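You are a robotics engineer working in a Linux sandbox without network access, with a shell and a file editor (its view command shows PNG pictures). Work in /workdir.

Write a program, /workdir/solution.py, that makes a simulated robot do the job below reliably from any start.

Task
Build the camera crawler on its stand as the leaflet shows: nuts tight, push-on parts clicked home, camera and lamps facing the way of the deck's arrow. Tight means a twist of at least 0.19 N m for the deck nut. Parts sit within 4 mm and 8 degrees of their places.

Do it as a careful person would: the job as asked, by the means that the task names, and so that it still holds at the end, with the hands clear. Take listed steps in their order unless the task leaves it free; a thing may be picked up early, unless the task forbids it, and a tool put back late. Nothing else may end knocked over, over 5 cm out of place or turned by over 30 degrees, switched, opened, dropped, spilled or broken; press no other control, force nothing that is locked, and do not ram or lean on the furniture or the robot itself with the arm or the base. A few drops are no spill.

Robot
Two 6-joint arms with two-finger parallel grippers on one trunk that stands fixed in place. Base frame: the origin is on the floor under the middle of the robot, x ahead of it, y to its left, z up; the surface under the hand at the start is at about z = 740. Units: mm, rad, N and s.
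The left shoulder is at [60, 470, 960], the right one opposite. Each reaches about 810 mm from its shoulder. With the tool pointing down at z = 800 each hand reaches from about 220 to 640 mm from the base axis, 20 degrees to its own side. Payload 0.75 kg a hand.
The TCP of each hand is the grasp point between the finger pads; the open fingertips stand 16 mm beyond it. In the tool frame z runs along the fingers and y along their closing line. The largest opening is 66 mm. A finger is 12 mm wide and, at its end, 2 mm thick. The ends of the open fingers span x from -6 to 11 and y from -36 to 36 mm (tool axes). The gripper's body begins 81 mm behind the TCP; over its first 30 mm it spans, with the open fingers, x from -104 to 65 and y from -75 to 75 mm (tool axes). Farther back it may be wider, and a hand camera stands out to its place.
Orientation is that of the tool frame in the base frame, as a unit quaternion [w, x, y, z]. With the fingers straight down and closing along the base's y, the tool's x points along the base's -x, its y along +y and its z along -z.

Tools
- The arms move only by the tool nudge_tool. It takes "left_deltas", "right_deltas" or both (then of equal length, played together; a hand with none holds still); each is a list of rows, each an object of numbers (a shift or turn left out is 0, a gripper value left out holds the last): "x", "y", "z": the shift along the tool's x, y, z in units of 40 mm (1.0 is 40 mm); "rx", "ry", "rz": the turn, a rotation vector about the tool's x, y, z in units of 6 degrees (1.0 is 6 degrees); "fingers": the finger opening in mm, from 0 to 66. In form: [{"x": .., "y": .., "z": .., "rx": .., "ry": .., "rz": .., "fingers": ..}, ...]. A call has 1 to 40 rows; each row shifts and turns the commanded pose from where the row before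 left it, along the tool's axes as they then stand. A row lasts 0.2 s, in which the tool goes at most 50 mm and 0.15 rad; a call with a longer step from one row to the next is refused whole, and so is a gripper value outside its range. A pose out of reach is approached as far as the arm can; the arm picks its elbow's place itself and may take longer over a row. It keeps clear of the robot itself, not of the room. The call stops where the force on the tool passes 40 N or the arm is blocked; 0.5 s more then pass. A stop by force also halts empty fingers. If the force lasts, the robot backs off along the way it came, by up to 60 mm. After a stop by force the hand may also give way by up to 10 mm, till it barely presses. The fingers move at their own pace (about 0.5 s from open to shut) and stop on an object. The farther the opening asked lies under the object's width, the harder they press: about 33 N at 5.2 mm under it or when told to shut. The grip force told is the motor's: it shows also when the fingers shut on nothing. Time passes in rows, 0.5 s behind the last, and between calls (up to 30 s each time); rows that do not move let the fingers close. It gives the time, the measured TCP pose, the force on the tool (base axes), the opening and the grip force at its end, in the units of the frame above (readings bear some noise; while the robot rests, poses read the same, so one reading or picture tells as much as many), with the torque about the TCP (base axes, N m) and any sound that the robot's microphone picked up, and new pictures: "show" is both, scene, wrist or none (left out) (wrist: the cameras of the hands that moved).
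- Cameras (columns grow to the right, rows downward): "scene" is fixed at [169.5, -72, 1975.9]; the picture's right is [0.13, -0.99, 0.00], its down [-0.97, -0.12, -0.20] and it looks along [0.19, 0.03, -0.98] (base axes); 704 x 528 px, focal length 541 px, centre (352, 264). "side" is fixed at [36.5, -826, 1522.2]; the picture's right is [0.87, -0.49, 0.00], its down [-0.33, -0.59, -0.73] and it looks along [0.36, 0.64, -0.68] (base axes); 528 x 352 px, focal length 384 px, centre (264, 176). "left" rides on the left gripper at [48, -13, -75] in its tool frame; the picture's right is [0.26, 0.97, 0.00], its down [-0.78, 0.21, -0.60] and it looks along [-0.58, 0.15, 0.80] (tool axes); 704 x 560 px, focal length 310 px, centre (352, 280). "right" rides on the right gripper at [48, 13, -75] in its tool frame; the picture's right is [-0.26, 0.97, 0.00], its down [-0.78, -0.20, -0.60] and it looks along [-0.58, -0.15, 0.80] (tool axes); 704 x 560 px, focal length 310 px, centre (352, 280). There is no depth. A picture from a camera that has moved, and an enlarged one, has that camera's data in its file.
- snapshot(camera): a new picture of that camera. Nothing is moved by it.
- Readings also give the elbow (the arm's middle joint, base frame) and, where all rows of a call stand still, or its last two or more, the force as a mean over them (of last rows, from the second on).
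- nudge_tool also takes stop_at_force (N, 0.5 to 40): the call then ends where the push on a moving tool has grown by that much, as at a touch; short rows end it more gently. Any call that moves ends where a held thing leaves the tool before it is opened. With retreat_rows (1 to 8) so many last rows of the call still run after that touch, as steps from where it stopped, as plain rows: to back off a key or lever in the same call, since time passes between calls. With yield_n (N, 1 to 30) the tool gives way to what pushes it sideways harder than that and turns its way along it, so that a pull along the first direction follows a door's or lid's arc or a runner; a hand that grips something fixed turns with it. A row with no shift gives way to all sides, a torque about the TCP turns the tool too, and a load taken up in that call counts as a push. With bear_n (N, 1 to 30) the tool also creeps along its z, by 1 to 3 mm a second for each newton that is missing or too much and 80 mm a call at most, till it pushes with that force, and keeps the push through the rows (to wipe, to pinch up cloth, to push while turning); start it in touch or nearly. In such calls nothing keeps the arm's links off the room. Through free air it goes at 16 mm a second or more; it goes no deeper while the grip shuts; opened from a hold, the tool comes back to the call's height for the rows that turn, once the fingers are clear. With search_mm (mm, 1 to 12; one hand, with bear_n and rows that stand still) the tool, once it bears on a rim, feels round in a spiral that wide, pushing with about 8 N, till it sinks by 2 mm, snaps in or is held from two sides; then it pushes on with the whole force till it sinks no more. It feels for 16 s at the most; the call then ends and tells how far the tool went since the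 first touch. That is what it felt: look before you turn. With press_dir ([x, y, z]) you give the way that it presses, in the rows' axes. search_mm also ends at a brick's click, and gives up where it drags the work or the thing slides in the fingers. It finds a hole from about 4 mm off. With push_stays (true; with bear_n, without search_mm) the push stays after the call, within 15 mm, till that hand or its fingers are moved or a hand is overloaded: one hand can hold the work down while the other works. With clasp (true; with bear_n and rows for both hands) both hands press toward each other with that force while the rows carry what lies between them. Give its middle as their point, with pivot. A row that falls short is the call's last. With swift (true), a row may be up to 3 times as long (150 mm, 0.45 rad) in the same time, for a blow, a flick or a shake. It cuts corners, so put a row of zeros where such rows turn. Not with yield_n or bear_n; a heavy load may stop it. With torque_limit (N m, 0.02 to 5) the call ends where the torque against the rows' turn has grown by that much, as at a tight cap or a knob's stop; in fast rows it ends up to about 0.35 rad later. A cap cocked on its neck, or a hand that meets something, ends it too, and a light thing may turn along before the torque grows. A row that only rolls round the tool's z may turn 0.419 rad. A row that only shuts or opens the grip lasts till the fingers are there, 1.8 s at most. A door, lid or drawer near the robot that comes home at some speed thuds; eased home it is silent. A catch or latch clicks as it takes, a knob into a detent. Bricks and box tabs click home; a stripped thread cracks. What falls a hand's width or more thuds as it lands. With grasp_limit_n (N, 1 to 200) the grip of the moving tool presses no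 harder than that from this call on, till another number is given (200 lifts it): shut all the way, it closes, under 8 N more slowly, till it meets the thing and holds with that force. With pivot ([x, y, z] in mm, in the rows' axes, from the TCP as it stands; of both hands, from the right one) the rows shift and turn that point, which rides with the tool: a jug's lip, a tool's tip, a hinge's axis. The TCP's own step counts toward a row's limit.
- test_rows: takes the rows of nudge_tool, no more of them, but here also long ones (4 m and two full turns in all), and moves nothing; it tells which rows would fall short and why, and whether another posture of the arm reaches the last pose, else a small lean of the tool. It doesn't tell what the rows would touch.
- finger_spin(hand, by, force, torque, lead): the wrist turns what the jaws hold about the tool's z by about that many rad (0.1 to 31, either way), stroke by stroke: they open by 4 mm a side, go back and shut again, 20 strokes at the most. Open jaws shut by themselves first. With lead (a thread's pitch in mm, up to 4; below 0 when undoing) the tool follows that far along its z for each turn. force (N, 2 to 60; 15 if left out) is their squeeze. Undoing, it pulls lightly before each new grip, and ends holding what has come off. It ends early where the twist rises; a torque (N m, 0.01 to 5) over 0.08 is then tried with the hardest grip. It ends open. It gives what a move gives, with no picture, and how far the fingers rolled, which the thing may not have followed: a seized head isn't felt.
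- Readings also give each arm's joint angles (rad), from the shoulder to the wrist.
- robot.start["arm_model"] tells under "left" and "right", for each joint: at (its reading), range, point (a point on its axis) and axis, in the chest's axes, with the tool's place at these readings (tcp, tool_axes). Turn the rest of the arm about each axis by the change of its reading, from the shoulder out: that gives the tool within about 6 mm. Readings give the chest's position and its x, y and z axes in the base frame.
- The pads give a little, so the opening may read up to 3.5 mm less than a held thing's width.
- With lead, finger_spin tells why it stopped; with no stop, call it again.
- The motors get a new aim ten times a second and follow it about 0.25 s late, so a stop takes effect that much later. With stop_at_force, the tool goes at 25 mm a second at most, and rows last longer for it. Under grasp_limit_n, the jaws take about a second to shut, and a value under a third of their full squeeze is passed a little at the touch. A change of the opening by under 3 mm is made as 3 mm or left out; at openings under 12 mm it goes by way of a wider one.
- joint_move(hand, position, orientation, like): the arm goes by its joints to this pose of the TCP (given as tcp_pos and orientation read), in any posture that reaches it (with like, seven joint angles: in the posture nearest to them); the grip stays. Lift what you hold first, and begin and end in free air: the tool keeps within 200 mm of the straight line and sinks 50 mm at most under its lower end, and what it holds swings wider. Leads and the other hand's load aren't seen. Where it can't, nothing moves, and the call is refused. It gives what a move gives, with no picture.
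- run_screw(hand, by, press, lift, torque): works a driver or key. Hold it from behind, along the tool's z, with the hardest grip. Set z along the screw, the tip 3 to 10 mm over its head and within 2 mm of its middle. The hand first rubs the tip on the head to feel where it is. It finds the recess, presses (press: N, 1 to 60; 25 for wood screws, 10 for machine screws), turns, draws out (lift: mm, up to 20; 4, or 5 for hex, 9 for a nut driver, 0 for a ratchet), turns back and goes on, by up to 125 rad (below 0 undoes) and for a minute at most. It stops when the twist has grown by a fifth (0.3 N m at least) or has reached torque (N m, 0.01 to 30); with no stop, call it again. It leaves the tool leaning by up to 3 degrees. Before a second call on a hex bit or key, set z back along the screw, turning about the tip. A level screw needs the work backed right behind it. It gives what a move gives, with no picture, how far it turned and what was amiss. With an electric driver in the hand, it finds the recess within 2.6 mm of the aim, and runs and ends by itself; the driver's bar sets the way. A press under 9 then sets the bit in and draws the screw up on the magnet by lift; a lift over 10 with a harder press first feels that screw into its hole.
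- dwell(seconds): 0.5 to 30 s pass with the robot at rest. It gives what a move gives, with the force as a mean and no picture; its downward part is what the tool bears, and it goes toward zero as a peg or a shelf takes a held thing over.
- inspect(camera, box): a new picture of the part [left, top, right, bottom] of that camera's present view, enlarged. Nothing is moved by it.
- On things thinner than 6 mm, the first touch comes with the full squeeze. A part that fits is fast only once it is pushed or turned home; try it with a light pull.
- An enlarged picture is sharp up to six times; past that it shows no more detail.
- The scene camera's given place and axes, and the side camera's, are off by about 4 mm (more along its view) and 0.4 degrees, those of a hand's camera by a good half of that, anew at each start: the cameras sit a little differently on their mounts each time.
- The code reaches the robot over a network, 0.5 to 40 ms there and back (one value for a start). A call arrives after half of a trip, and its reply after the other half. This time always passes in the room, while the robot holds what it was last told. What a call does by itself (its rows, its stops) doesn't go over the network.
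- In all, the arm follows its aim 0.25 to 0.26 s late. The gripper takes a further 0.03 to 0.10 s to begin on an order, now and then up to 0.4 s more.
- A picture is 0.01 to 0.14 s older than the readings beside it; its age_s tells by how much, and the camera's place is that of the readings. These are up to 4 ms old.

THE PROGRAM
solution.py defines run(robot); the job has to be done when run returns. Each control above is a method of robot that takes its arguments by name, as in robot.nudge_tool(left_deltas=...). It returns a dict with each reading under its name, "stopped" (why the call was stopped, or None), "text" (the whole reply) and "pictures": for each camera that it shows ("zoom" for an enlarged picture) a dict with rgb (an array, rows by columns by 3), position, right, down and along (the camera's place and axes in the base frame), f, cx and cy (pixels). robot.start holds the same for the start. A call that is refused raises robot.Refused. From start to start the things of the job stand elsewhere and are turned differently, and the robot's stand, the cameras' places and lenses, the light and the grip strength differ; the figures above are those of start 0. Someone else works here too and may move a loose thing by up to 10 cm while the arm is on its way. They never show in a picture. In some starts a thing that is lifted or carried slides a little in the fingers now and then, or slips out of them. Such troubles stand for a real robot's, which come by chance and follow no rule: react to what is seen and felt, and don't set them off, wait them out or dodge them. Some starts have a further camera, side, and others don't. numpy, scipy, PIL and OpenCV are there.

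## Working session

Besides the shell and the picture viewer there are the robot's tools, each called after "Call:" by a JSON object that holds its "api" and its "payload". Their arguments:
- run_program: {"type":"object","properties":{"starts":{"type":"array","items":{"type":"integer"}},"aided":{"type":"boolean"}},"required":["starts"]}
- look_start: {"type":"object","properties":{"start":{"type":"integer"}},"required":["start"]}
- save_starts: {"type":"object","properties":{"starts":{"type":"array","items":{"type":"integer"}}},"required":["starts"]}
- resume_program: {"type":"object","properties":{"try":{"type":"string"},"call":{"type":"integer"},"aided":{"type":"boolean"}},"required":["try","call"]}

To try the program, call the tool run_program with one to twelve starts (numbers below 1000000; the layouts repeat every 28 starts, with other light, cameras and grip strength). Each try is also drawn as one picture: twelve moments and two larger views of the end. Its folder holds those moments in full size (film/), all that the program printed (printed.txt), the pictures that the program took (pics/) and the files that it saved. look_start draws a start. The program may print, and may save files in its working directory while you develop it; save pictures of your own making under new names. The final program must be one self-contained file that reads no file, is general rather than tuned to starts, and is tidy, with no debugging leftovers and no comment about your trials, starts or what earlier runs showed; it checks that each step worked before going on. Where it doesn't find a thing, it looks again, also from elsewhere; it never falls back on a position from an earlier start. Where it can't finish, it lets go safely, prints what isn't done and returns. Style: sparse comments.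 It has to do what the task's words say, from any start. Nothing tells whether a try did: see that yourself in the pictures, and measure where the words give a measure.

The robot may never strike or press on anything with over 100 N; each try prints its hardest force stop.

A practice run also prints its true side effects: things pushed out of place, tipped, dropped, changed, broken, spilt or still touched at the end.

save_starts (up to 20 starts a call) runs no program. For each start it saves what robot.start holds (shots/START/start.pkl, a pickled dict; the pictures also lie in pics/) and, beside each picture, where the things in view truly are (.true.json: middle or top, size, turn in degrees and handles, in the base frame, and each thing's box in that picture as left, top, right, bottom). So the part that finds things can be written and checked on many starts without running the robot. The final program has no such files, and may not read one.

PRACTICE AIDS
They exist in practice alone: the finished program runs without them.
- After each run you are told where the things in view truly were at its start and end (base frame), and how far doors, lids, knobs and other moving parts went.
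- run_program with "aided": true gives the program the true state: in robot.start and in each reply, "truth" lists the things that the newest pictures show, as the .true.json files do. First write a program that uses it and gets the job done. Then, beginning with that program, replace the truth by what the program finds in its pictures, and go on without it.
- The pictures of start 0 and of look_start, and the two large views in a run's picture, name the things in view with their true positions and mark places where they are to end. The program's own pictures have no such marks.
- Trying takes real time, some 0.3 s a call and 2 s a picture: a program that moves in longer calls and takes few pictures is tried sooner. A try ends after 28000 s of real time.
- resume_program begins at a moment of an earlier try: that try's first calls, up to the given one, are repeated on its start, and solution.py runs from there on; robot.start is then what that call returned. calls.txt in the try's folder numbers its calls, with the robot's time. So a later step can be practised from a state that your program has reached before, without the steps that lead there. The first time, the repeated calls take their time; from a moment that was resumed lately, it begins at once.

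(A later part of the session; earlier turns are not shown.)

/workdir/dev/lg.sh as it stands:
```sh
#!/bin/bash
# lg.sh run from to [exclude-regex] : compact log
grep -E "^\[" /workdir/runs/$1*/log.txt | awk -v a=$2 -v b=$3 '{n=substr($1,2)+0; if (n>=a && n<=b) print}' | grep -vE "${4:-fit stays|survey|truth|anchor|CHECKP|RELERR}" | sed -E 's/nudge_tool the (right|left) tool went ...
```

```bash
cd /workdir/dev; ./lg.sh 053_start2027 520 700 "fit stays|survey|truth|anchor|CHECKP|RELERR|heldfar" | cut -c1-200 | head -150; ls /workdir/runs/053_start2027* ; ls /workdir/runs/053_start2027*/film
```

```text
[520] down bumper [1. -0.1 15.5 -0.3 -0.2 0.] w19.80
[521] down bumper [1.2 -0.2 15.5 -0.3 -0.2 0.] w19.80
[525] hover bumper [0.5 -0.5 18.3 -0.3 -0. -0.1] w19.80
[526] down bumper [-0.3 0.4 13.9 -0.2 -0.3 0.1] w19.80
[527] down bumper [-0.4 0.3 10.6 -0.2 -0.5 0.] w19.80
[528] held bumper 0.48 107 [-0. 0.2 0. -0.6 0. 0.2] at [563.1 370. 806.6] [4.6 -0.6]
[528] seen bumper [-0.5 0.3 10.5 -0.4 0.1 0.] w19.80
[534] base chassis 0.67 221 [-0.6 1. -0.6 -0. 0.1 0.3] at [452.8 345.6 785.4] 
[535] seated bumper 0.67 152 [-0.1 0.2 1.4 0.5 0.5 0.2]
[537] look deck 0.45 535 [0.1 -0. 0.2 -0.1 0. 0.1] at [555. 549. 757.8] 
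[544] pinch 29.80 30.60 [0.7 -0.7 0.5 -0.1 -0. 0.1]
[547] held deck 0.45 332 [-0.8 -0. 0.3 0. 0.2 0.] at [553.3 549.1 809.2] 
[550] held deck 0.46 333 [-0. 0.1 -0. 0.1 -0.2 0.] at [453.5 258.5 984.] 
[551] base chassis 0.57 201 [-0.1 0.5 -0.3 0. 0.1 -0.7] at [452.7 346.1 785.7] 
[554] held deck 0.52 334 [0. 0. 0.1 0. 0.1 0.] at [452.3 345.6 855.9] 
[555] base chassis 0.16 18 [0.2 -0.1 0. -0. -0. 0.4] at [452.9 345.9 786.] 
[556] hover deck [0.2 -0.2 21.3 0.1 0.3 -0.] w29.80
[557] down deck [0.1 0.3 14.1 0.1 0.1 -0.1] w29.80
[558] down deck [-0.4 -0. 10.1 0.1 0.5 -0.1] w29.80
[559] down deck [0.5 -0.1 6.7 0.1 -0.2 -0.1] w29.80
[560] down deck [-0.6 0.1 2. 0.3 0.3 -0.1] w29.80
[561] down deck [0.6 -0.3 0.6 0.2 0.2 -0.1] w29.80
[562] held deck 0.54 328 [-0. 0. 0. -0.1 0.1 -0.] at [453.4 345.8 830.1] 
[562] seen deck [0.7 -0.3 0.6 0.3 0.1 -0.] w29.80
[568] base chassis 0.65 34 [-0.1 -0.6 0.2 0. 0.1 0.7] at [452.5 345.5 786.2] 
[569] seated deck 0.54 639 [-0.7 0.9 0.3 0. 0. -0.1]
[571] look deck nut 0.79 77 [1.8 -1.5 -6.4 -0.3 0.6 0.] at [332.3 79.3 749.] 
[573] look deck nut 0.80 79 [0.1 -0.2 -0. -0. -0. -0.4] at [332.4 79.2 748.9] 
[581] pinch 23.40 24.60 [0.5 -0.7 -0.1 -0.4 -0.1 -0.1]
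[584] held deck nut 0.80 64 [1. 0.1 -0.1 -0.3 0.1 0.] at [332.6 81. 804.2] 
[586] held deck nut 0.43 64 [-0.1 -0.1 0. 0.1 -0.2 0.1] at [406.3 334.2 905.4] 
[588] base deck 0.44 366 [1.3 -0.7 0. -0. -0. -0.2] at [454. 345.4 829.8] 
[592] held deck nut 0.38 61 [0.1 -0. -0.2 -0.1 0. 0.] at [404.4 334.4 855.8] 
[594] base deck 0.42 369 [-0.1 0.1 -0. -0. -0. 0.] at [453.9 345.5 829.8] 
[597] hover deck nut [-0.1 -0.2 15.5 0.4 0.3 -0.2] w23.20
[598] down deck nut [-0.6 -1. 9.9 -0.1 0.1 -0.3] w23.20
[599] down deck nut [-1.3 -0.3 6. 0.2 0.4 -0.1] w23.20
[600] down deck nut [0.1 -0.5 5.6 0.1 0.1 -0.1] w22.40
[601] held deck nut 0.63 62 [1.2 0. -0.2 -0. -0.1 -0.] at [404.4 334.3 839.8] 
[601] seen deck nut [-1. -0.1 5.9 0.1 -0. -0.1] w22.40
[607] base deck 0.39 491 [0.1 -0. 0.2 0. -0. -0.1] at [454. 345.5 830.] 
[608] seated deck nut 0.62 80 [0.2 0.7 4.9 -0.2 0.5 0.]
[615] roll -1.38 0.08 0.00 22.00 [-2.29 -2.03 -0.15] False
[616] roll 0.00 0.11 0.03 22.20 [-2.32 1.44 -0.67] False
[617] roll 1.38 0.12 0.03 22.20 [-0.23 3.18 -0.41] False
[618] roll 2.74 0.19 0.08 22.20 [2.01 0.94 -0.44] False
[625] roll -1.37 0.07 -0.04 22.00 [-1. -0.52 -0.18] False
[626] roll 0.00 0.08 -0.01 22.00 [-1.12 1.16 -0.38] False
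[627] roll 1.38 0.05 -0.03 22.00 [-0.24 2. -0.42] False
[628] roll 2.75 0.10 0.02 22.00 [0.39 1.29 -0.5] False
[635] roll -1.38 0.14 0.06 22.00 [-0.6 -0.01 -0.29] False
[636] roll 0.01 0.12 0.03 22.00 [-0.6 0.39 -0.5] False
[637] roll 1.38 0.15 0.05 22.00 [-0.4 0.59 -0.6] False
[638] roll 2.77 0.08 -0.02 22.00 [-0.09 0.38 -0.59] False
[647] roll -1.37 0.07 -0.03 22.00 [-0.5 -0.19 -0.31] False
[648] roll 0.00 0.09 0.00 22.00 [-0.91 0.49 -0.3] False
[649] roll 1.38 0.10 0.01 22.00 [-0.32 1.01 -0.51] False
[650] roll 2.76 0.08 -0.01 22.00 [-0. 0.23 -0.62] False
[656] roll -1.37 0.09 -0.00 22.00 [-0.3 0.09 -0.29] False
[657] roll 0.01 0.05 -0.04 22.00 [-0.5 0.49 -0.49] False
[658] roll 1.39 0.08 -0.01 22.00 [0.2 0.58 -0.49] False
[659] roll 2.75 0.08 -0.01 22.00 [0.41 0.29 -0.6] False
[665] roll -1.37 0.06 -0.02 22.00 [-0.4 -0.11 -0.19] False
[666] roll 0.02 0.09 0.01 22.00 [-0.5 0.38 -0.39] False
[667] roll 1.39 0.14 0.06 22.00 [-0.41 0.69 -0.4] False
[668] roll 2.75 0.13 0.04 22.00 [-0.1 0.49 -0.49] False
[676] roll -1.38 0.15 0.06 22.00 [-0.59 0.07 -0.18] False
[677] roll 0.00 0.08 -0.01 22.00 [-0.7 0.37 -0.38] False
[678] roll 1.39 0.05 -0.04 22.00 [-0.2 0.77 -0.39] False
[679] TEXT nudge_tool : the torque grew by the amount asked CMD=MEAS
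[679] roll 2.46 -0.23 -0.32 22.20 [-0.19 0.47 -0.28] True
[680] roll 2.48 0.31 0.23 22.20 [-0.09 0.47 -0.28] False
[681] roll 2.54 0.40 0.32 22.40 [0.12 0.56 -0.38] False
[689] look deck nut 0.80 81 [-0.5 0.5 -0.2 -0. -0.1 -2.7] at [610.7 201.2 739.9] 
[694] lower 18 [-0.6 -0.6 3.8 0.1 -0.1 0.1] (array([-10. , 5.9, 1.]), 'left', array([-0.53, 0.99, 0.89, 0.23, 1.04, -0.82]), array
[698] pinch 22.20 24.60 [-0.3 -0. 0.3 -0. -0.1 -0.1]
calls.txt
ck1006.pkl
ck1020.pkl
ck1059.pkl
ck1074.pkl
ck1138.pkl
ck1150.pkl
ck1153.pkl
ck1167.pkl
ck1183.pkl
ck1198.pkl
ck121.pkl
ck1267.pkl
ck154.pkl
ck178.pkl
ck186.pkl
ck189.pkl
ck211.pkl
ck217.pkl
ck223.pkl
ck229.pkl
ck233.pkl
ck243.pkl
ck246.pkl
ck271.pkl
ck281.pkl
ck284.pkl
ck306.pkl
ck313.pkl
ck319.pkl
ck325.pkl
ck332.pkl
ck336.pkl
ck342.pkl
ck352.pkl
ck355.pkl
ck380.pkl
ck385.pkl
ck398.pkl
ck401.pkl
ck426.pkl
ck434.pkl
ck437.pkl
ck459.pkl
ck465.pkl
ck472.pkl
ck475.pkl
ck496.pkl
ck519.pkl
ck525.pkl
ck532.pkl
ck535.pkl
ck556.pkl
ck566.pkl
ck569.pkl
ck597.pkl
ck605.pkl
ck63.pkl
ck687.pkl
ck713.pkl
ck717.pkl
ck721.pkl
ck727.pkl
ck733.pkl
ck737.pkl
ck742.pkl
ck748.pkl
ck754.pkl
ck760.pkl
ck764.pkl
ck768.pkl
ck772.pkl
ck774.pkl
ck780.pkl
ck833.pkl
ck839.pkl
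ck845.pkl
ck851.pkl
ck857.pkl
ck863.pkl
ck869.pkl
ck877.pkl
ck964.pkl
ck98.pkl
ck989.pkl
film
film.png
fits.pkl
log.txt
pics
printed.txt
solution.py
00_0s.png
01_77s.png
02_167s.png
03_300s.png
04_491s.png
05_759s.png
06_1167s.png
07_1441s.png
08_1736s.png
09_2033s.png
10_2315s.png
11_2565s.png
```

```bash
cd /workdir/dev; wc -l p*.py; grep -n "def " p8_job.py
```

```text
   222 p1_geom.py
   291 p2_vision.py
    54 p3_kin.py
   184 p4_parts.py
   294 p5_arm.py
   396 p6_find.py
   577 p7_plan.py
   943 p8_job.py
   142 pm.py
  3103 total
12:def levelled(T, height=0.0):
16:def viewpoints(arm, terrain, point, distances):
27:def pinched(hand, T, mm, degrees):
33:def fit_seated(view, seat):
49:    def __init__(self, robot):
53:    def park(self, arm):
57:    def travel(self, arm, T, opening=None):
65:    def enlarged(self, camera, whole, zoom):
79:    def overview(self):
87:    def close_views(self):
100:    def around(self, view, thing):
105:    def stays(self, view, thing):
110:    def search(self, view, ghosts=()):
124:    def follow_crawler(self, view):
130:            def tried(T, turns):
140:    def survey(self):
153:    def look_about(self, kinds):
159:    def calibrate(self, scene):
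165:        def sight(arm, view, thing, mm):
208:    def picture(self, arm, thing, mm):
213:    def look(self, arm, thing, mm=12):
231:    def make_sure(self, arm, thing):
247:    def look_in_hand(self, arm, mm, pivots=(0,)):
249:        def search(mm, degrees, pivots, slides=((0, 0),), depths=(0,)):
278:    def look_at_crawler(self, arm, base, mm):
296:    def shown(self, arm, tool, thing):
304:    def peeks(self, arm, base, hover):
314:    def vantage(self, thing, taken):
333:    def look_at_seat(self, seat, sights):
335:        def agreement(T):
368:    def over(self, arm, tool, least, opening=WIDEST):
374:    def approach(self, thing, plan):
406:    def shove(self, thing):
425:    def lower(self, arm, tool, up, heights):
439:    def pinch(self, arm, thing, tool, opening, width):
451:    def take(self, thing, plan):
468:    def check_hold(self, arm, mm):
475:    def let_go(self, arm):
483:    def withdraw(self, arm, way=None):
490:    def lay(self, arm, T):
497:        def goal(height):
510:    def drag(self):
543:    def haul(self, arm, hold, goal):
564:    def set_up(self):
571:    def put_aside(self, part, seats, away_from=None):
583:    def unblock(self, part):
586:    def lay_out(self):
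594:    def place_stand(self):
606:    def aim_at(self, arm, seat, goal):
627:    def insert(self, arm, seat, twin):
629:        def goal(height, aside=(0, 0)):
632:        def place():
635:        def sink(aside):
644:        def foot():
647:        def peck(aside):
655:        def tell(what):  #D
683:    def back_out(self, arm, height):
687:    def handiest(self, tools, opening, extra=0):
698:    def pat(self, seat, off):
714:    def level_chassis(self):
739:    def stroke(self, arm, drags):
760:    def tighten(self, seat):
792:    def finish(self, seat):
821:    def fit_next(self, kind):
835:    def advance(self):
850:    def place_for(self, arm):
865:    def empty_hands(self):
884:    def doubt(self):
890:    def build(self):
921:    def stand_down(self):
934:def run(robot):
```

```bash
cd /workdir/dev; sed -n 240,480p p8_job.py
```

```text
            rivals = np.array(lookalikes(thing.kind, thing.T))[np.argsort(-thing.votes)[:2]]
            facing = np.minimum(sights @ (rivals[:, :3, :3] @ MARKS[thing.kind].normal).T, 0.55).max(1)
            if facing.max() < 0.2:
                break
            self.travel(arm, poses[np.argmax(facing - 0.03 * costs)], WIDEST)
            self.look(arm, thing, 6)

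    def look_in_hand(self, arm, mm, pivots=(0,)):
        """Measure how the thing sits in the fingers; if it looks amiss, search farther."""
        def search(mm, degrees, pivots, slides=((0, 0),), depths=(0,)):
            others, fits = self.around(view, thing), []
            plenty = 0.75 * outline(view, thing.shape, view.hand @ arm.hold, others).weight.sum() + 1
            for hold, a, (x, z) in itertools.product(holds, pivots, slides):
                T = view.hand @ frame(PAD + (x, 0, z)) @ turn(EY, a) @ frame(-PAD) @ hold
                f = seek(view, thing.shape, T, pinched(view.hand, T, (mm, 1 if len(depths) > 1 else 0.4, mm), degrees), others, mm, depths=depths)
                fits.append((f._replace(score=f.score * min(1, f.count / plenty)), 1 - 0.002 * abs(a)))
            return max(fits, key=lambda f: f[0].score * f[1])[0]

        thing, pivots = arm.load, (0,) if arm.load.kind is NUT else pivots
        holds = [arm.hold] + [inv(BAR.grips[arm.pick.grip])] if thing.kind is BAR and arm.slide > 8 else [arm.hold]
        view = self.picture(arm, thing, mm + 4 + max(pivots) * DEG * thing.shape.reach + arm.slide * (len(holds) - 1))
        found = search(mm, {NUT: 1.5, ANTENNA: 2 * mm, BAR: 2 * mm}.get(thing.kind, (1.2, 2 * mm, 1.2)), pivots)
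        trace("fit", "held", view, thing, found, gap(arm.hold, inv(view.hand) @ found.T))  #D
        enough = np.clip(0.7 * arm.plainness, 0.42, 0.49)
        if found.score < enough:
            view = self.picture(arm, thing, 12 + 0.6 * thing.shape.reach)
        slides = [s for s in grid(range(-36, 37, 18), (-18, 0, 18)) if norm(s) < thing.shape.reach]
        for farther in (((1.2, 18, 1.2), (0, -10, 10, -22, 22)), ((3, 10, 3), (0,), slides), ((8, 18, 8), range(-90, 91, 15), [(0, 0)], (0, -9, 9))):
            if found.score < enough:
                far = search(9, *farther)
                trace("fit", "heldfar", view, thing, far, gap(arm.hold, inv(view.hand) @ far.T))  #D
                found = far if far.score > max(1.25 * found.score, 0.36) else found
        if found.score > 0.25:
            thing.T, arm.plainness = found.T, found.score
            if not (thing.sure and thing.kind is WHEEL):
                thing.vote(view, self.around(view, thing))
            arm.hold = inv(view.hand) @ thing.T

    def look_at_crawler(self, arm, base, mm):
        """Measure the crawler by this part of it. Gives how well that shows, over 1 if it is there; nan if too little is in view."""
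        view = self.picture(arm, base, 15)
        view = view.shrunk(0.25 / view.grain(base.middle))
        others = self.around(view, self.stand if base is self.station else base)
        on_stand = np.eye(4) if base.on_stand is None else base.on_stand
        level, least = levelled(base.T, on_stand[2, 3]), {STAND: 0.25, CHASSIS: 0.42, DECK: 0.28}[base.kind]
        found = seek(view, base.shape, level, spread((mm, mm, 0.7), (0.2, 0.2, mm / 2)), others, mm)
        if found.count > 100 and found.score < least + 0.14:
            far = seek(view, base.shape, level, spread((15, 15, 0.7), (0.2, 0.2, 8)), others, 15, (0, -3, 3, -6, 6))
            found = far if far.score > 1.1 * found.score else found
        trace("fit", "base", view, base, found, gap(level, found.T))  #D
        if found.count < (35 if found.score > 0.5 else 60 if found.score > least else 90):
            return np.nan
        if found.score > least:
            self.move_crawler(found.T @ inv(on_stand))
        return found.score / least

    def shown(self, arm, tool, thing):
        """How much of the thing's outline the hand's camera would see from that pose."""
        view = View(arm.lens.rgb, arm.lens.f, *arm.lens.centre, tool @ arm.mount)
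        view.hidden = [(finger_shape(round(arm.width if arm.load else WIDEST)), tool)]
        if arm.load:
            arm.load.T = tool @ arm.hold
        return outline(view, thing.shape, thing.T, self.around(view, self.stand if thing is self.station else thing)).weight.sum()

    def peeks(self, arm, base, hover):
        """Poses near the hover from which the base shows past the held part, the best first."""
        terrain = Terrain(self.things(arm.load))
        points = np.vstack([finger_points(round(arm.width)), BODY, apply(arm.hold, arm.load.shape.skin)])
        if self.shown(arm, hover, base) > 130:
            yield hover
        poses = [raised(arm, shift(x, y) @ hover, z) for step, z in ((55, 20), (85, 80)) for x, y in grid(*[step * np.arange(-2, 3)] * 2)]
        poses = [T for T in poses if terrain.room(apply(T, points), 18) > 15 and np.isfinite(strain(arm, T))]
        yield from sorted(poses, key=lambda T: 0.6 * norm(gap(T, hover)[:3]) + max(300 - T[0, 3], 0) - min(self.shown(arm, T, base), 220))[:2]

    def vantage(self, thing, taken):
        """The arm and pose with the best slanting view of the thing; its line of sight joins those that were taken."""
        terrain, choices = Terrain(self.things()), []
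        for arm in self.arms:
            poses, costs = viewpoints(arm, terrain, thing.middle, np.add((110, 160, 260), thing.shape.reach))
            eyes = poses @ arm.mount
            sights = unit(eyes[:, :3, 3] - thing.middle)
            costs = 0.5 * costs + 12 * (sights[:, 2] - 0.75) ** 2 + np.linalg.norm(eyes[:, :3, 3] - thing.middle, axis=1) / 100
            costs += np.linalg.norm(poses[:, :3, 3] - arm.pose[:3, 3], axis=1) / 200 + sum(4 * (sights @ s > 0.85) for s in taken)
            for _ in range(min(6, len(costs))):
                i = costs.argmin()
                choices.append((costs[i] - 3 * np.log(self.shown(arm, poses[i], thing) + 1), arm, poses[i], sights[i]))
                costs += 3 * (sights @ sights[i] > 0.93)
        if not choices:
            return None, None
        _, arm, pose, sight = min(choices, key=lambda c: c[0])
        taken.append(sight)
        return arm, pose

    def look_at_seat(self, seat, sights):
        """How the part lies over this seat, seen from other sides than the sights so far; None if it isn't there."""
        def agreement(T):
            return np.mean([seek(view, seat.shape, T, spread(1.5, 3), view.hidden, 3).score for view in views])

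        views, offs, there, best = [], [], False, (0, None)
        base = next((s for s in self.seats if s.kind is DECK and s.done), seat.base)
        for _ in range(3):
            arm, pose = self.vantage(seat, sights)
            if not arm:
                break
            self.travel(arm, pose, WIDEST)
            there |= self.look_at_crawler(arm, base, 4) > 1
            view = self.picture(arm, seat, seat.depth + 12 * len(views))
            view.T, view.hidden = inv(seat.T) @ view.T, [(shape, inv(seat.T) @ T) for shape, T in self.around(view, seat)]
            near = fit_seated(view, seat)
            trace("seated", view, seat, near)  #D
            if near.score > 0.5:
                return near.T
            far = seek(view, seat.shape, shift(z=seat.depth), spread(12, 12), view.hidden, 22, (0, -15, 15), (0, -15, 15))
            trace("seated", view, seat, far)  #D
            views, offs = views + [view], offs + [(near.T, 1), (far.T, 0.85)]
            best = max(((agreement(T) * trust, T) for T, trust in offs), key=lambda b: b[0])
            trace("say", "agreement", best[0], mmdeg(gap(np.eye(4), best[1])))  #D
            if len(views) > 1 and best[0] > 0.42:
                return best[1]
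        if not there:
            raise Trouble("the crawler is not where it was")
        return best[1] if best[0] > 0.3 else None


class Job(Eyes):
    calibrated = laid_out = False
    target = last_hold = None

    def over(self, arm, tool, least, opening=WIDEST):
        """A pose well above the tool pose, with a good view of what is there."""
        tool = tool @ shift(z=-20)
        points = apply(tool, np.vstack([finger_points(opening), BODY]))
        return raised(arm, tool, max(least, 12 - Terrain(self.things(arm.load)).room(points, 6)))

    def approach(self, thing, plan):
        """Bring a hand over the thing and measure it, till the plan holds; gives the route and the tool's pose for the grip."""
        sights = []
        for attempt in range(6):
            route = plan()
            if route:
                arm, pose = route.pick.arm, self.over(route.pick.arm, route.pick.tool, 25 + thing.shape.reach / 2)
            elif len(sights) < 2:
                arm, pose = self.vantage(thing, sights)
            else:
                break
            before = thing.T
            if arm:
                self.travel(arm, pose, WIDEST)
            if not arm or not self.look(arm, thing):
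                self.loose.remove(thing)
                self.ghosts.append(thing.middle)
                raise Trouble(f"the {thing.kind.name} is not where it was")
            step = thing.T @ inv(before)
            if not thing.sure and not attempt:
                self.make_sure(arm, thing)
            elif route and norm(gap(before, thing.T) * (1, 1, 1, 50, 50, 50)) < 5 + 3 * max(attempt - 1, 0):
                part, tool = step @ route.pick.part, step @ route.pick.tool
                cost, opening = access(Terrain(self.things(thing)), thing.kind, route.pick.grip, part, tool)
                if np.isfinite(cost + strain(arm, tool)):
                    return route, route.pick._replace(part=part, tool=tool), opening
        if not route and not self.reserve:
            self.shove(thing)
        if not self.in_the_way(thing, 0):
            self.loose.remove(thing)
        raise Trouble(f"the {thing.kind.name} can't be got at")

    def shove(self, thing):
        """Push a thing that offers no grip near its top, so that it topples or comes into the open."""
        terrain, skin = Terrain(self.things(thing)), apply(thing.T, thing.shape.skin)
        low, level = skin[:, 2].min(), max(skin[:, 2].max() - 15, skin[:, 2].min() + 4)
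        ground, tools, costs = cv2.erode(self.ground, np.ones((61, 61))), [], []
        for S, lean in grid(spins(30), (0, -25, 25)) if low < TABLE + 35 else ():
            way = S[:3, 0]
            ahead = np.vstack([skin + d * way for d in (20, 40, 70)])
            start = np.r_[thing.middle[:2], level] + way * (((skin - thing.middle) @ way).min() - 15)
            tool = frame(start) @ S @ turn(EY, lean) @ turn(EX, 180) @ frame(-TIP)
            if np.isfinite(crowding(terrain, frame(55 * way) @ tool, 14)):
                tools.append(tool)
                costs.append(20 * np.mean((terrain.under(ahead, 3) > low + 3) | (lookup(ground, ahead) == 0)) + stretch(frame(ahead.mean(0))) / 25)
        arm, tool = self.handiest(np.reshape(tools, (-1, 4, 4)), 14, np.array(costs))
        self.travel(arm, raised(arm, tool, 45), 14)
        self.lower(arm, tool, EZ, (18, 8, 0))
        arm.line(frame(55 * unit(tool[:3, 0] * (1, 1, 0))) @ tool, free=False)
        self.withdraw(arm)

    def lower(self, arm, tool, up, heights):
        """Go down toward the pose in stages, to stop early on meeting something."""
        for height in heights:
            lead, mm_per_newton = 0, (jacobian(arm.side, arm.q) @ arm.give(up, PAD))[:3] @ up
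            for attempt in itertools.count():
                arm.line(frame(height * up) @ tool)
                short = (arm.pose[:3, 3] - tool[:3, 3]) @ up - height
                trace("lower", height, gap(frame(height * up) @ tool, arm.pose), (arm.force, arm.side, arm.joints.round(2), arm.pose[:3, 3].round(), (arm.bias * 1e3).round(), mm_per_newton)) if short > 3.5 else None  #D
                if short < 3.5:
                    break
                lead += short / 2
                if attempt == 3 or attempt and lead + short > 16 * mm_per_newton:
                    raise Trouble("the hand met something")

    def pinch(self, arm, thing, tool, opening, width):
        up = way_out(thing.kind, thing.T, tool)
        height = (arm.pose[:3, 3] - tool[:3, 3]) @ up
        arm.line(raised(arm, frame(30 * up) @ tool, max(height - 30, 0)), opening=opening)
        arm.reach(frame(30 * up) @ tool, 1.0, 3)
        self.lower(arm, tool, up, (18, 8, 0))
        arm.reach(tool, 1.0, 1)
        arm.grip(0)
        trace("pinch", arm.width, width, gap(tool, arm.pose))  #D
        if not width - 4.5 < arm.width < width + 6:
            raise Trouble("the grip missed")

    def take(self, thing, plan):
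        route, pick, opening = self.approach(thing, plan)
        arm, kind = pick.arm, thing.kind
        self.last_hold = kind, pick.hold
        room = Terrain(self.things(thing)).room(apply(pick.tool, finger_points(opening)))
        tool = shift(z=-room * (kind in (ANTENNA, BAR) and room < 6)) @ pick.tool
        self.pinch(arm, thing, tool, opening, kind.widths[pick.grip])
        hold = inv(tool) @ pick.part
        squared = frame(PAD, align((hold @ kind.grips[pick.grip])[:3, 1], EY)) @ frame(-PAD)
        arm.load, arm.pick, arm.hold, arm.plainness = thing, pick, squared @ hold, 0.7
        arm.line(frame(30 * way_up(tool)) @ tool)
        arm.line(raised(arm, arm.pose, 25))
        self.check_hold(arm, 4)
        if arm.width > kind.widths[pick.grip] + 3:
            raise Trouble(f"the {kind.name} is askew in the fingers")
        return route

    def check_hold(self, arm, mm):
        if not arm.holding:
            raise Trouble(f"the {arm.load.kind.name} slipped out")
        self.look_in_hand(arm, mm)
        if arm.swing > 1.2 or arm.slide > 15:
            raise Trouble(f"the {arm.load.kind.name} is not held as it was meant to be")

    def let_go(self, arm):
        thing, tool = arm.load, arm.pose
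        thing.T = tool @ arm.hold
        opening = access(Terrain(self.things(thing)), thing.kind, arm.pick.grip, thing.T, tool, True)[1]
        arm.grip(opening)
        arm.load = None
```

```bash
cd /workdir/dev; sed -n 480,943p p8_job.py
```

```text
        arm.load = None
        self.withdraw(arm, way_out(thing.kind, thing.T, tool))

    def withdraw(self, arm, way=None):
        tool = arm.pose
        for height in (6, 30):
            arm.line(frame(height * (way_up(tool) if way is None else way)) @ tool)
        arm.line(raised(arm, arm.pose, 20))
        arm.anchor()

    def lay(self, arm, T):
        thing = arm.load
        self.travel(arm, raised(arm, T @ inv(arm.hold), 30))
        if not arm.holding:
            raise Trouble(f"the {thing.kind.name} slipped out")
        self.look_in_hand(arm, 3)

        def goal(height):
            return shift(z=height) @ T @ inv(arm.hold)

        try:
            self.lower(arm, goal(0), EZ, (18, 8))
        except Trouble:
            cv2.circle(self.ground, (T[:2, 3] - AREA_LO).astype(int)[::-1].tolist(), 45, 0, -1)
            raise
        arm.reach(goal(8), 1.5, 2)
        arm.line(goal(-0.5), free=False)
        self.let_go(arm)
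        thing.T = T

    def drag(self):
        """Tow the stand to its station by one of its tabs."""
        stand, tab = self.stand, self.tow[0]
        before = stand.T
        leg = best_tow(self.arms, Terrain(self.things(stand)), self.stand_way(), tab)
        if leg is None:
            self.station = self.tow = None
            raise Trouble("the stand can't be got at")
        arm, grip, path = leg
        self.travel(arm, self.over(arm, path[0], 60), WIDEST)
        if not self.look(arm, stand):
            raise Trouble("the stand is not where it was")
        hold, width = inv(before) @ path[0], STAND.widths[grip]
        self.pinch(arm, stand, stand.T @ hold, width + 22, width)
        with suppress(Trouble):
            self.haul(arm, hold, apply(path[-1], PAD)[:2])
        arm.bias = arm.sag
        arm.line(arm.pose, free=False)
        arm.grip(width + 22)
        arm.line(frame(25 * way_up(arm.pose)) @ arm.pose)
        self.travel(arm, self.over(arm, stand.T @ hold, 60), WIDEST)
        if not self.look(arm, stand):
            raise Trouble("the stand was lost from view")
        if norm(apply(stand.T, tab)[:2] - self.tow[1]) < 15:
            self.tow = None
            self.plan_for(STAND.twin_near(stand.T, self.station.T))
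            astray = self.tows < 2 and self.snags()
        else:
            astray = norm(apply(stand.T, tab) - apply(path[-1], PAD)) > 20
        if astray:
            self.station = self.tow = None
            self.tows += 1

    def haul(self, arm, hold, goal):
        """Draw the pinched tab to the goal, stride by stride, leaning as far ahead as the soft joints need."""
        stand, tab, width, gone = self.stand, self.tow[0], arm.width, []
        ahead = unit(np.r_[goal - apply(arm.pose, PAD)[:2], 0])
        arm.bias = arm.sag + arm.give(11 * ahead, PAD)
        while (goal - apply(arm.pose, PAD)[:2]) @ ahead[:2] > 4:
            before = arm.pose
            arm.bias = arm.sag + np.clip(arm.bias - arm.sag, -MOST_GIVE, MOST_GIVE)
            arm.line(towing_way(stand.T, tab, goal)[1] @ hold)
            gone.append((arm.pose - before)[:3, 3] @ ahead)
            trace("drag", gap(stand.T @ hold, arm.pose), arm.force, arm.width, gone[-1], ((arm.bias - arm.sag) * 1e3).round())  #D
            if arm.width < width - 4 or len(gone) > 5 and sum(gone[-4:]) < 5:
                raise Trouble("the stand does not follow")
            stand.T = towed(stand.T, tab, apply(arm.pose, PAD)[None, :2])[0]
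            view, pin = arm.picture().shrunk(2), apply(stand.T, tab)
            found = max((fit([view], STAND.shape, stand.T, spread((6, 6, 0.5), (0.3, 0.3, 8)), self.around(view, stand),
                             start=frame(pin) @ turn(EZ, a) @ frame(-pin) @ stand.T) for a in (0, -4, 4, -8, 8)), key=lambda f: f.score)
            trace("fit", "tow", view, stand, found)  #D
            if found.score > 0.25:
                stand.T = levelled(found.T)

    def set_up(self):
        view = self.survey()
        if self.missing(STAND) or self.missing(RACK) + self.missing(BOARD) > 1:
            raise Trouble("the stand and the kit can't be found")
        self.calibrate(view)
        self.calibrated = True

    def put_aside(self, part, seats, away_from=None):
        """Lay the part ready for one of the seats; tells whether there was a way."""
        for _ in range(7):
            if self.way_aside(part, seats, away_from) is None:
                break
            route = self.take(part, lambda: self.way_aside(part, seats, away_from))
            self.lay(route.pick.arm, route.put.part)
            trace("checkpoint", self)  #D
            if route.relays <= 1:
                return True
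        return False

    def unblock(self, part):
        return any([self.put_aside(t, self.empty_seats(t.kind), part) for t in self.blockers(part)])

    def lay_out(self):
        """Lay the misplaced parts ready; one that can't be got at may come free when the others are moved."""
        waiting = [(part, seat) for part, seat in self.misplaced() if not self.put_aside(part, [seat])]
        for part, seat in waiting:
            if not self.tow or self.in_the_way(part, 0):
                self.unblock(part)
            self.put_aside(part, [seat])

    def place_stand(self):
        if self.station is None:
            self.look_about(KINDS[3:])
            self.choose_station()
            self.laid_out = False
        elif not self.laid_out:
            self.lay_out()
            self.laid_out = True
        else:
            self.drag()
            self.laid_out = bool(self.tow)

    def aim_at(self, arm, seat, goal):
        """Bring the held part close over its seat and measure both; goal gives the tool's pose for a height."""
        seen = []
        for pose in self.peeks(arm, seat.base, self.over(arm, goal(seat.depth + 10), 25, round(arm.width))):
            self.travel(arm, pose)
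            self.check_hold(arm, 4)
            seen.append(self.look_at_crawler(arm, seat.base, 6))
            if seen[-1] > 1:
                break
        else:
            if not np.isnan(seen).all():
                raise Trouble("the crawler is not where it was")
        low = goal(HELD_ABOVE.get(seat.kind, 0) + 5)
        if arm.swing > 0.25 and not np.isfinite(strain(arm, low) + crowding(Terrain(self.things(arm.load)), low, arm.width)):
            raise Trouble(f"the {seat.kind.name} has swung in the fingers")
        self.travel(arm, raised(arm, goal(seat.depth + 10), 25))
        arm.reach(goal(seat.depth + 8), 1.0, 2)
        self.check_hold(arm, 2)
        if self.look_at_crawler(arm, seat.base, 2) < 0.55:
            raise Trouble("the crawler has moved")

    def insert(self, arm, seat, twin):
        """Put the held part on its seat, as far as it goes in the fingers, and let go."""
        def goal(height, aside=(0, 0)):
            return seat.T @ shift(*aside, height) @ twin @ inv(arm.hold)

        def place():
            return (inv(seat.T) @ arm.pose @ arm.hold)[:3, 3] - twin[:3, 3]

        def sink(aside):
            """Go down till the part stops; tells whether it has gone in."""
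            while (level := place()[2]) > floor + 2:
                arm.trim(goal(max(min(level - step, seat.depth - step + 1), floor - 1), aside), foot(), 0.7, free=False)
                tell("down")  #D
                if level - place()[2] < step / 3:
                    break
            return place()[2] < max(floor + 2, seat.depth - 4.5)

        def foot():
            return (arm.hold @ inv(twin))[:3, 3]

        def peck(aside):
            if place()[2] < seat.depth + 2.5:
                arm.trim(goal(seat.depth + 3.5, aside), foot(), 0.7, free=False)
            arm.reach(goal(seat.depth + 3.5, aside), 0.5, 3, foot())
            trace("hover", self, seat, twin)  #D
            tell("hover")  #D
            return sink(aside)

        def tell(what):  #D
            trace("say", what, seat.kind.name, mmdeg(gap(seat.T @ twin, arm.pose @ arm.hold)), "F", arm.force, "w", arm.width, f"t {R.clock:.0f}")  #D

        floor, step = 10 * (seat.kind is BUMPER), 3.5 if seat.kind in (BUMPER, WHEEL) else 4.5
        pecks = PECKS[:{RECEIVER: 1, BUMPER: None, BAR: None, NUT: None}.get(seat.kind, 7)]
        arm.snapped, self.target = False, seat
        for aside in ((0, 0), (0, 0), (2, 0), (-2, 0), (0, 2), (0, -2)):
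            self.aim_at(arm, seat, goal)
            trace("relative", arm.load, seat)  #D
            if not any(peck(aside + off) for off in pecks) and len(pecks) < len(PECKS):
                arm.feel(12, 4)
                tell("felt")  #D
            self.look_in_hand(arm, 3, (0, -7, 7, -15, 15))
            tell("seen")  #D
            inside = place()[2] < max(floor + 2.5, seat.depth - 5) and norm(place()[:2]) < 4.5 and (seat.kind is not NUT or place()[2] > 2.2)
            if inside and seat.push_on and not arm.snapped:
                arm.press(25, arm.hold[:3, 3], apply(goal(-5), arm.hold[:3, 3])[2])
                inside = place()[2] < 4
            if inside or arm.snapped:
                break
            self.back_out(arm, seat.depth + 12 - place()[2])
        else:
            raise Trouble(f"the {seat.kind.name} does not go on")
        part = arm.load
        self.let_go(arm)
        self.loose.remove(part)
        seat.filled, seat.fast, self.target = True, arm.snapped, None

    def back_out(self, arm, height):
        arm.line(shift(z=height) @ arm.pose)
        arm.line(raised(arm, arm.pose, 20))

    def handiest(self, tools, opening, extra=0):
        """The arm and the one of these tool poses that suit each other best."""
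        terrain, options = Terrain(self.things()), []
        for arm in self.arms:
            costs = strain(arm, tools, 12) + (arm.miss(parked(arm.side)) < 40) + extra
            options += [(cost + crowding(terrain, tool, opening), arm, tool) for cost, tool in zip(costs, tools) if np.isfinite(cost)]
        cost, arm, tool = min(options, key=lambda o: o[0], default=(np.inf, None, None))
        if not np.isfinite(cost):
            raise Trouble("neither hand can get there")
        return arm, tool

    def pat(self, seat, off):
        """Press the part down with the fingertips; off is its pose over the seat. Tells whether they got down to its top's place."""
        opening, poses = PRESSES[seat.kind]
        top = apply(poses[0], TIP)
        lift = max(apply(seat.T @ off, seat.shape.skin)[:, 2].max() - apply(seat.T, seat.shape.skin)[:, 2].max(), 0) + 8
        arm, tool = self.handiest(shift(z=lift) @ (seat.T @ seat.kind.twins[:24 if seat.kind in (NUT, ANTENNA) else 1, None] @ poses).reshape(-1, 4, 4), opening)
        self.travel(arm, raised(arm, tool, 25), opening)
        arm.reach(tool, 1.0, 3, TIP)
        arm.snapped = False
        arm.press(25 if seat.push_on else 5, TIP, apply(seat.T, top)[2] - (5 if seat.push_on else 1.5))
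        over = apply(inv(seat.T) @ arm.pose, TIP)[2] - top[2]
        trace("say", "pat", over)  #D
        self.withdraw(arm)
        seat.fast = seat.fast or arm.snapped
        return abs(over) < 2.5

    def level_chassis(self):
        """A push on its rim can leave the light chassis ridden up on the stand's tabs: draw it off them and down. Tells whether it had to."""
        seat = self.seats[0]
        for attempt in range(4):
            off = self.look_at_seat(seat, []) if seat.filled and not self.covered else None
            if off is None or angle(off[:3, 2], EZ) < 4:
                return attempt > 0
            arm, tool = self.handiest(seat.T @ CHASSIS.grips, WIDEST)
            hold, lying = inv(seat.T) @ tool, seat.T @ off
            self.travel(arm, self.over(arm, lying @ hold, 40), WIDEST)
            self.look_at_crawler(arm, seat.base, 3)
            view = self.picture(arm, seat, 15)
            found = seek(view, seat.shape, lying, spread(4, 3), self.around(view, seat), 6)
            trace("fit", "tilted", view, seat, found, gap(lying, found.T))  #D
            lying = found.T if found.score > 0.35 else lying
            off = inv(seat.T) @ lying
            past = -2.5 * unit(off[:3, 3] * (1, 1, 0))
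            self.pinch(arm, seat, lying @ hold, WIDEST, 56)
            for way in (frame(past + (off[2, 3] + 3) * EZ, off[:3, :3]), frame(past)):
                arm.line(seat.T @ way @ hold, free=False)
            arm.grip(WIDEST)
            self.withdraw(arm)
            self.doubt()
        raise Trouble("the chassis does not lie level on the stand")

    def stroke(self, arm, drags):
        """Turn the pinched nut as far as the wrist goes, by small steps once its twist grows beyond the drags of free turning.
        Gives the most twist that it has stood, and the hand's places while it turned freely."""
        places, rises, origin = [arm.pose[:3, 3]], [], None
        while arm.q[5] < 2.65 and arm.width > 20:
            near = origin is not None
            twist = arm.roll(0.05 if near else min(1.38, 2.75 - arm.q[5]), torque_limit=0.4 if near else 0.12)
            rises.append(twist - np.median(drags or [min(twist, 0.15)]))
            trace("say", "roll", arm.q[5], twist, rises[-1], arm.width, arm.pose[:3, 3] - places[0], arm.reply["stopped"] is not None)  #D
            if rises[-1] > TIGHT:
                return rises[-1], places
            if near and norm((arm.pose[:3, 3] - origin)[:2]) > 1.6:
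                return np.mean(sorted(rises)[-3:]), places
            if max(rises[-2:]) > 0.08 or arm.reply["stopped"]:
                origin = origin if near else arm.pose[:3, 3]
            else:
                origin = None
                drags.append(twist)
                places.append(arm.pose[:3, 3])
        return 0.0, places

    def tighten(self, seat):
        """Screw the nut down stroke by stroke, till it is tight or the fingers keep slipping on it at twist enough."""
        tools = shift(z=6) @ seat.T @ np.array(spins(90)) @ shift(z=18 + PAD[2]) @ turn(EY, 180)
        arm, tool = self.handiest(tools, 34)
        centre, drags, twists = tool[:3, 3].copy(), [], [0.0]
        self.travel(arm, raised(arm, tool, 45), 34)
        try:
            for stroke in range(13):
                start = arm.solve(frame(centre - min(0.86 * stroke, 6) * EZ, tool[:3, :3]))
                start[5] = -2.75
                arm.follow([np.r_[arm.q[:5], start[5]]])
                if not stroke:
                    arm.reach(raised(arm, arm.forward(start), 22), 1.0, 2, PAD * EZ)
                arm.reach(arm.forward(start), 0.7, 3, PAD * EZ)
                arm.grip(0)
                if not 20 < arm.width < 27:
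                    raise Trouble("the nut is not between the fingers")
                twist, places = self.stroke(arm, drags)
                twists = sorted(twists + [twist])
                seat.threaded |= twist > 0.12
                if twists[-1] > TIGHT or twists[-2] > TIGHT - 0.06:
                    seat.fast = True
                    return
                if len(places) == 5:
                    centre[:2] = np.mean(places, 0)[:2]
                arm.follow([arm.q], free=False)
                arm.grip(34)
        finally:
            arm.follow([arm.q], free=False)
            arm.grip(34)
            self.withdraw(arm)

    def finish(self, seat):
        """See that the part on this seat is home and fast; else it is loose again."""
        off, sights, down = None, [], 0
        for attempt in range(4):
            if not seat.fast:
                off = self.look_at_seat(seat, sights)
            trace("truth", seat)  #D
            home = off is not None and -5 < off[2, 3] < (6 if down else 2.5) and angle(off[:3, 2], EZ) < 4.5 and norm(off[:2, 3]) < 3.5
            if seat.fast or home and seat.kind is not NUT and down >= 3 * seat.push_on:
                seat.done = True
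                return
            if not attempt and self.level_chassis():
                return
            if off is None or norm(off[:2, 3]) > 7 or attempt == 3 or seat.kind is WHEEL and angle(off[:3, 2], EZ) > 13:
                break
            if seat.kind is NUT and off[2, 3] < 9:
                self.tighten(seat)
            else:
                down += self.pat(seat, off)
            trace("checkpoint", self)  #D
        if seat.threaded:
            raise Trouble("a deck nut can't be made tight")
        seat.filled = False
        if off is None:
            self.ghosts.append(seat.middle + 100 * EZ)
        else:
            self.loose.append(Thing(seat.kind, seat.T @ off))
        raise Trouble(f"the {seat.kind.name} is not home")

    def fit_next(self, kind):
        self.look_about([kind])
        pairs = self.pairs(kind, self.things())
        if not pairs:
            raise Missing(f"a {kind.name} can't be found")
        part, seat, route = min(pairs, key=lambda pair: not self.in_the_way(pair[0], 0))
        if cost_of(route) > RELAY and self.unblock(part):
            return
        route = self.take(part, lambda: self.routes([part], [seat], self.things())[0][0])
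        if route.relays:
            self.lay(route.pick.arm, route.put.part)
        else:
            self.insert(route.pick.arm, seat, inv(seat.entry) @ route.put.part)

    def advance(self):
        """Do the next thing that is due."""
        if not self.calibrated:
            return self.set_up()
        self.reserve = RESERVE * (self.station is None or bool(self.tow) or not self.laid_out)
        if self.reserve:
            return self.place_stand()
        seat = next(s for s in self.seats if not s.done)
        waiting = [s for s in self.seats if s.filled and not s.done]
        strays = [t for t in self.parts if t.kind is not seat.kind and self.in_the_way(t, 0)]
        if waiting:
            self.finish(waiting[0])
        elif not strays or not self.put_aside(strays[0], self.empty_seats(strays[0].kind)):
            self.fit_next(seat.kind)

    def place_for(self, arm):
        """Where the held thing can be laid down as it is held; best where it came from."""
        thing, terrain = arm.load, Terrain(self.things(arm.load))
        places = free_places(self.arms, thing.kind, Terrain(self.things(thing) + self.seats), self.ground)
        usable = lookup(self.ground, arm.pick.part[:3, 3]) and not self.in_the_way(Thing(thing.kind, arm.pick.part), 0)
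        back = lookalikes(thing.kind, arm.pick.part) if usable else []
        parts = np.concatenate([np.reshape(back, (-1, 4, 4)), (np.reshape(places, (-1, 1, 4, 4)) @ thing.kind.twins).reshape(-1, 4, 4)])
        tools = parts @ inv(arm.hold)
        costs = strain(arm, tools, 30) + 3 * (np.arange(len(parts)) >= len(back))
        for i in np.argsort(costs)[:np.isfinite(costs).sum()]:
            if crowding(terrain, tools[i], arm.width + 8) < 4:
                return parts[i]
        T = arm.pick.tool @ arm.hold
        return shift(z=-terrain.room(apply(T, thing.shape.skin))) @ T

    def empty_hands(self):
        """Put down what is held and get the hands clear."""
        for arm in self.arms:
            if arm.load and not arm.holding:
                self.loose.remove(arm.load)
                arm.load.T, thing, arm.load = arm.pose @ arm.hold, arm.load, None
                if self.target and norm((thing.middle - self.target.middle)[:2]) < 20:
                    self.target.filled = True
            if arm.load:
                with suppress(Trouble):
                    arm.line(raised(arm, arm.pose, 30))
                self.look_in_hand(arm, 6)
                self.lay(arm, self.place_for(arm))
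            elif arm.miss(parked(arm.side)) > 40:
                arm.grip(min(arm.width + 8, WIDEST))
                with suppress(Trouble):
                    self.withdraw(arm)
        self.target = None

    def doubt(self):
        """Have the parts that merely lie on their seats, and aren't covered, looked at again."""
        for seat in self.seats:
            if seat.kind in (BUMPER, BAR) or seat.kind in (WHEEL, BATTERY) and not self.covered:
                seat.done = False

    def build(self):
        failures, most, troubled, checked = 0, 0, False, False
        for _ in range(160):
            done = sum(s.done for s in self.seats)
            if done > most:
                failures, most = 0, done
            if self.seats and done == len(self.seats):
                if checked:
                    return
                checked = True
                self.doubt()
            try:
                if troubled:
                    self.empty_hands()
                    self.survey()
                    if self.seats:
                        self.level_chassis()
                troubled, self.last_hold = False, None
                self.advance()
                trace("checkpoint", self)  #D
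            except (Trouble, ValueError, self.robot.Refused) as trouble:
                trace("trouble", trouble)  #D
                failures, troubled = failures + (3 if isinstance(trouble, Missing) else 1), True
                if failures > PATIENCE:
                    raise
                if self.last_hold:
                    self.shunned[self.last_hold[0]][self.last_hold[1]] += 3
                if failures % 4 == 3:
                    self.doubt()
        raise Trouble("it takes too many steps")

    def stand_down(self):
        """Put down what is held, if need be just where it was taken from, and park the arms."""
        with suppress(Trouble, ValueError, self.robot.Refused):
            self.empty_hands()
        for arm in self.arms:
            with suppress(Trouble, ValueError, self.robot.Refused):
                if arm.load:
                    self.travel(arm, raised(arm, arm.pick.tool, 60))
                    arm.line(shift(z=-Terrain(self.things(arm.load)).room(apply(arm.pose @ arm.hold, arm.load.shape.skin))) @ arm.pose)
                    self.let_go(arm)
                self.park(arm)


def run(robot):
    job = Job(robot)
    try:
        job.build()
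    except (Trouble, ValueError, robot.Refused) as trouble:
        print(f"Stopped: {trouble}.")
    finally:
        job.stand_down()
        undone = [seat.kind.name for seat in job.seats if not seat.done] if job.seats else ["everything"]
        print(f"Not done: {', '.join(undone)}." if undone else "The crawler is built.")
```

```bash
cd /workdir/runs/053_start2027*; tail -30 printed.txt | cut -c1-300; grep -nE "^\[(95[0-9]|96[0-5]|10(09|1[0-9]|2[0-6]))\]" log.txt | cut -c1-260; sed -n 1009,1016p calls.txt | cut -c1-260
```

```text
arm, tool = self.handiest(np.reshape(tools, (-1, 4, 4)), 14, np.array(costs))
                ~~~~~~~~~~~~~^^^^^^^^^^^^^^^^^^^^^^^^^^^^^^^^^^^^^^^^^^^^^^^^^^^^
  File "solution.py", line 2714, in handiest
    raise Trouble("neither hand can get there")
<run_path>.Trouble: neither hand can get there

rss 771 done 10 calls 1292 real 2405 cpu 589 filled 10
705:[954] TEXT nudge_tool stopped in row 3 (left hand): the torque grew by the amount asked CMD=MEAS
706:[954] say roll -2.56 -0.37 -0.49 22.20 [ 0.2  -0.29 -0.01] True
707:[955] say roll -2.54 0.18 0.06 22.00 [ 0.01 -0.11  0.01] False
708:[956] TEXT nudge_tool stopped in row 3 (left hand): the torque grew by the amount asked CMD=MEAS
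709:[956] say roll -2.33 -0.17 -0.29 22.20 [ 0.02 -0.31 -0.09] True
710:[957] say roll -2.31 0.35 0.23 22.20 [-0.08 -0.32  0.03] False
711:[958] say roll -2.26 0.44 0.32 22.40 [ 0.02 -0.41  0.02] False
712:[964] say anchor [-0.2 -0.   0.2 -0.1  0.1 -0. ] [ -0. -16. -13.   2.   0.   0.]
713:[964] CHECKPOINT 11 clock 1807.4 real 1623 cpu 246
714:[964] CHECKPOINT 11 clock 1807.4 real 1623 cpu 246
743:[1009] TEXT nudge_tool the left tool went since the first touch: [2.2, 1.1, -3.2]
744:[1009] say felt receiver [ 4.3  1.5  1.8 -0.1 -1.3 -0.4] F [-9.1 -1.3 10.2] w 38.80 t 1889
745:[1010] fit held receiver 0.46 106 [ 0.3 -0.  -0.3  0.1  0.3  0.1] at [539.2 363.9 848. ] [10.6 -3.4  0.  -5.6]
746:[1010] say seen receiver [ 4.   1.4  2.  -0.2 -1.  -0.5] F [-9.1 -1.3 10.2] w 38.80 t 1889
747:[1011] say push 5 4.22 [-3.5 -2.3 15.2] 38.80
748:[1012] say push 5 2.61 [ 0.5 -2.6 18.1] 38.80
749:[1013] say push 5 2.19 [-5.3 -0.9 19.7] 38.80
750:[1014] say push 9 -0.09 [-4.1 -0.2 19.9] 38.80
751:[1020] say anchor [-0.  -0.   0.1 -0.   0.  -0. ] [  1. -21.  -9.   1.  -3.   1.]
752:[1020] CHECKPOINT 12 clock 1903.3 real 1703 cpu 254
753:[1022] fit base deck 0.26 378 [10.9  2.1 -0.   0.   0.   0. ] at [464.7 347.7 829.8] 
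754:[1023] fit seated receiver 0.10 99 [-1.   0.1 -0.   0.1 -0.5 -0.4]
755:[1023] fit seated receiver 0.21 113 [-14.9  -6.4  11.7  -0.3   3.2  -0.2]
756:[1023] say agreement 0.18 [-14.9  -6.4  11.7  -0.3   3.2  -0.2]
757:[1025] fit base deck 0.21 339 [ 9.4  5.3  0.4  0.  -0.  -3.8] at [463.3 351.  830.2] 
758:[1026] fit seated receiver 0.10 98 [-0.   0.3 -2.6 -0.1  0.1  0.2]
759:[1026] fit seated receiver 0.68 107 [-13.4   1.    0.2  -0.4  15.   -0.1]
760:[1026] say agreement 0.53 [-13.4   1.    0.2  -0.4  15.   -0.1]
761:[1026] TROUBLE the receiver is not home @ ['advance', 'finish'] 
1009 1888.7 s nudge_tool
1010 1888.7 s inspect
1011 1890.6 s nudge_tool
1012 1892.1 s nudge_tool
1013 1893.6 s nudge_tool
1014 1895.1 s nudge_tool
1015 1896.5 s nudge_tool
1016 1898.5 s nudge_tool
```

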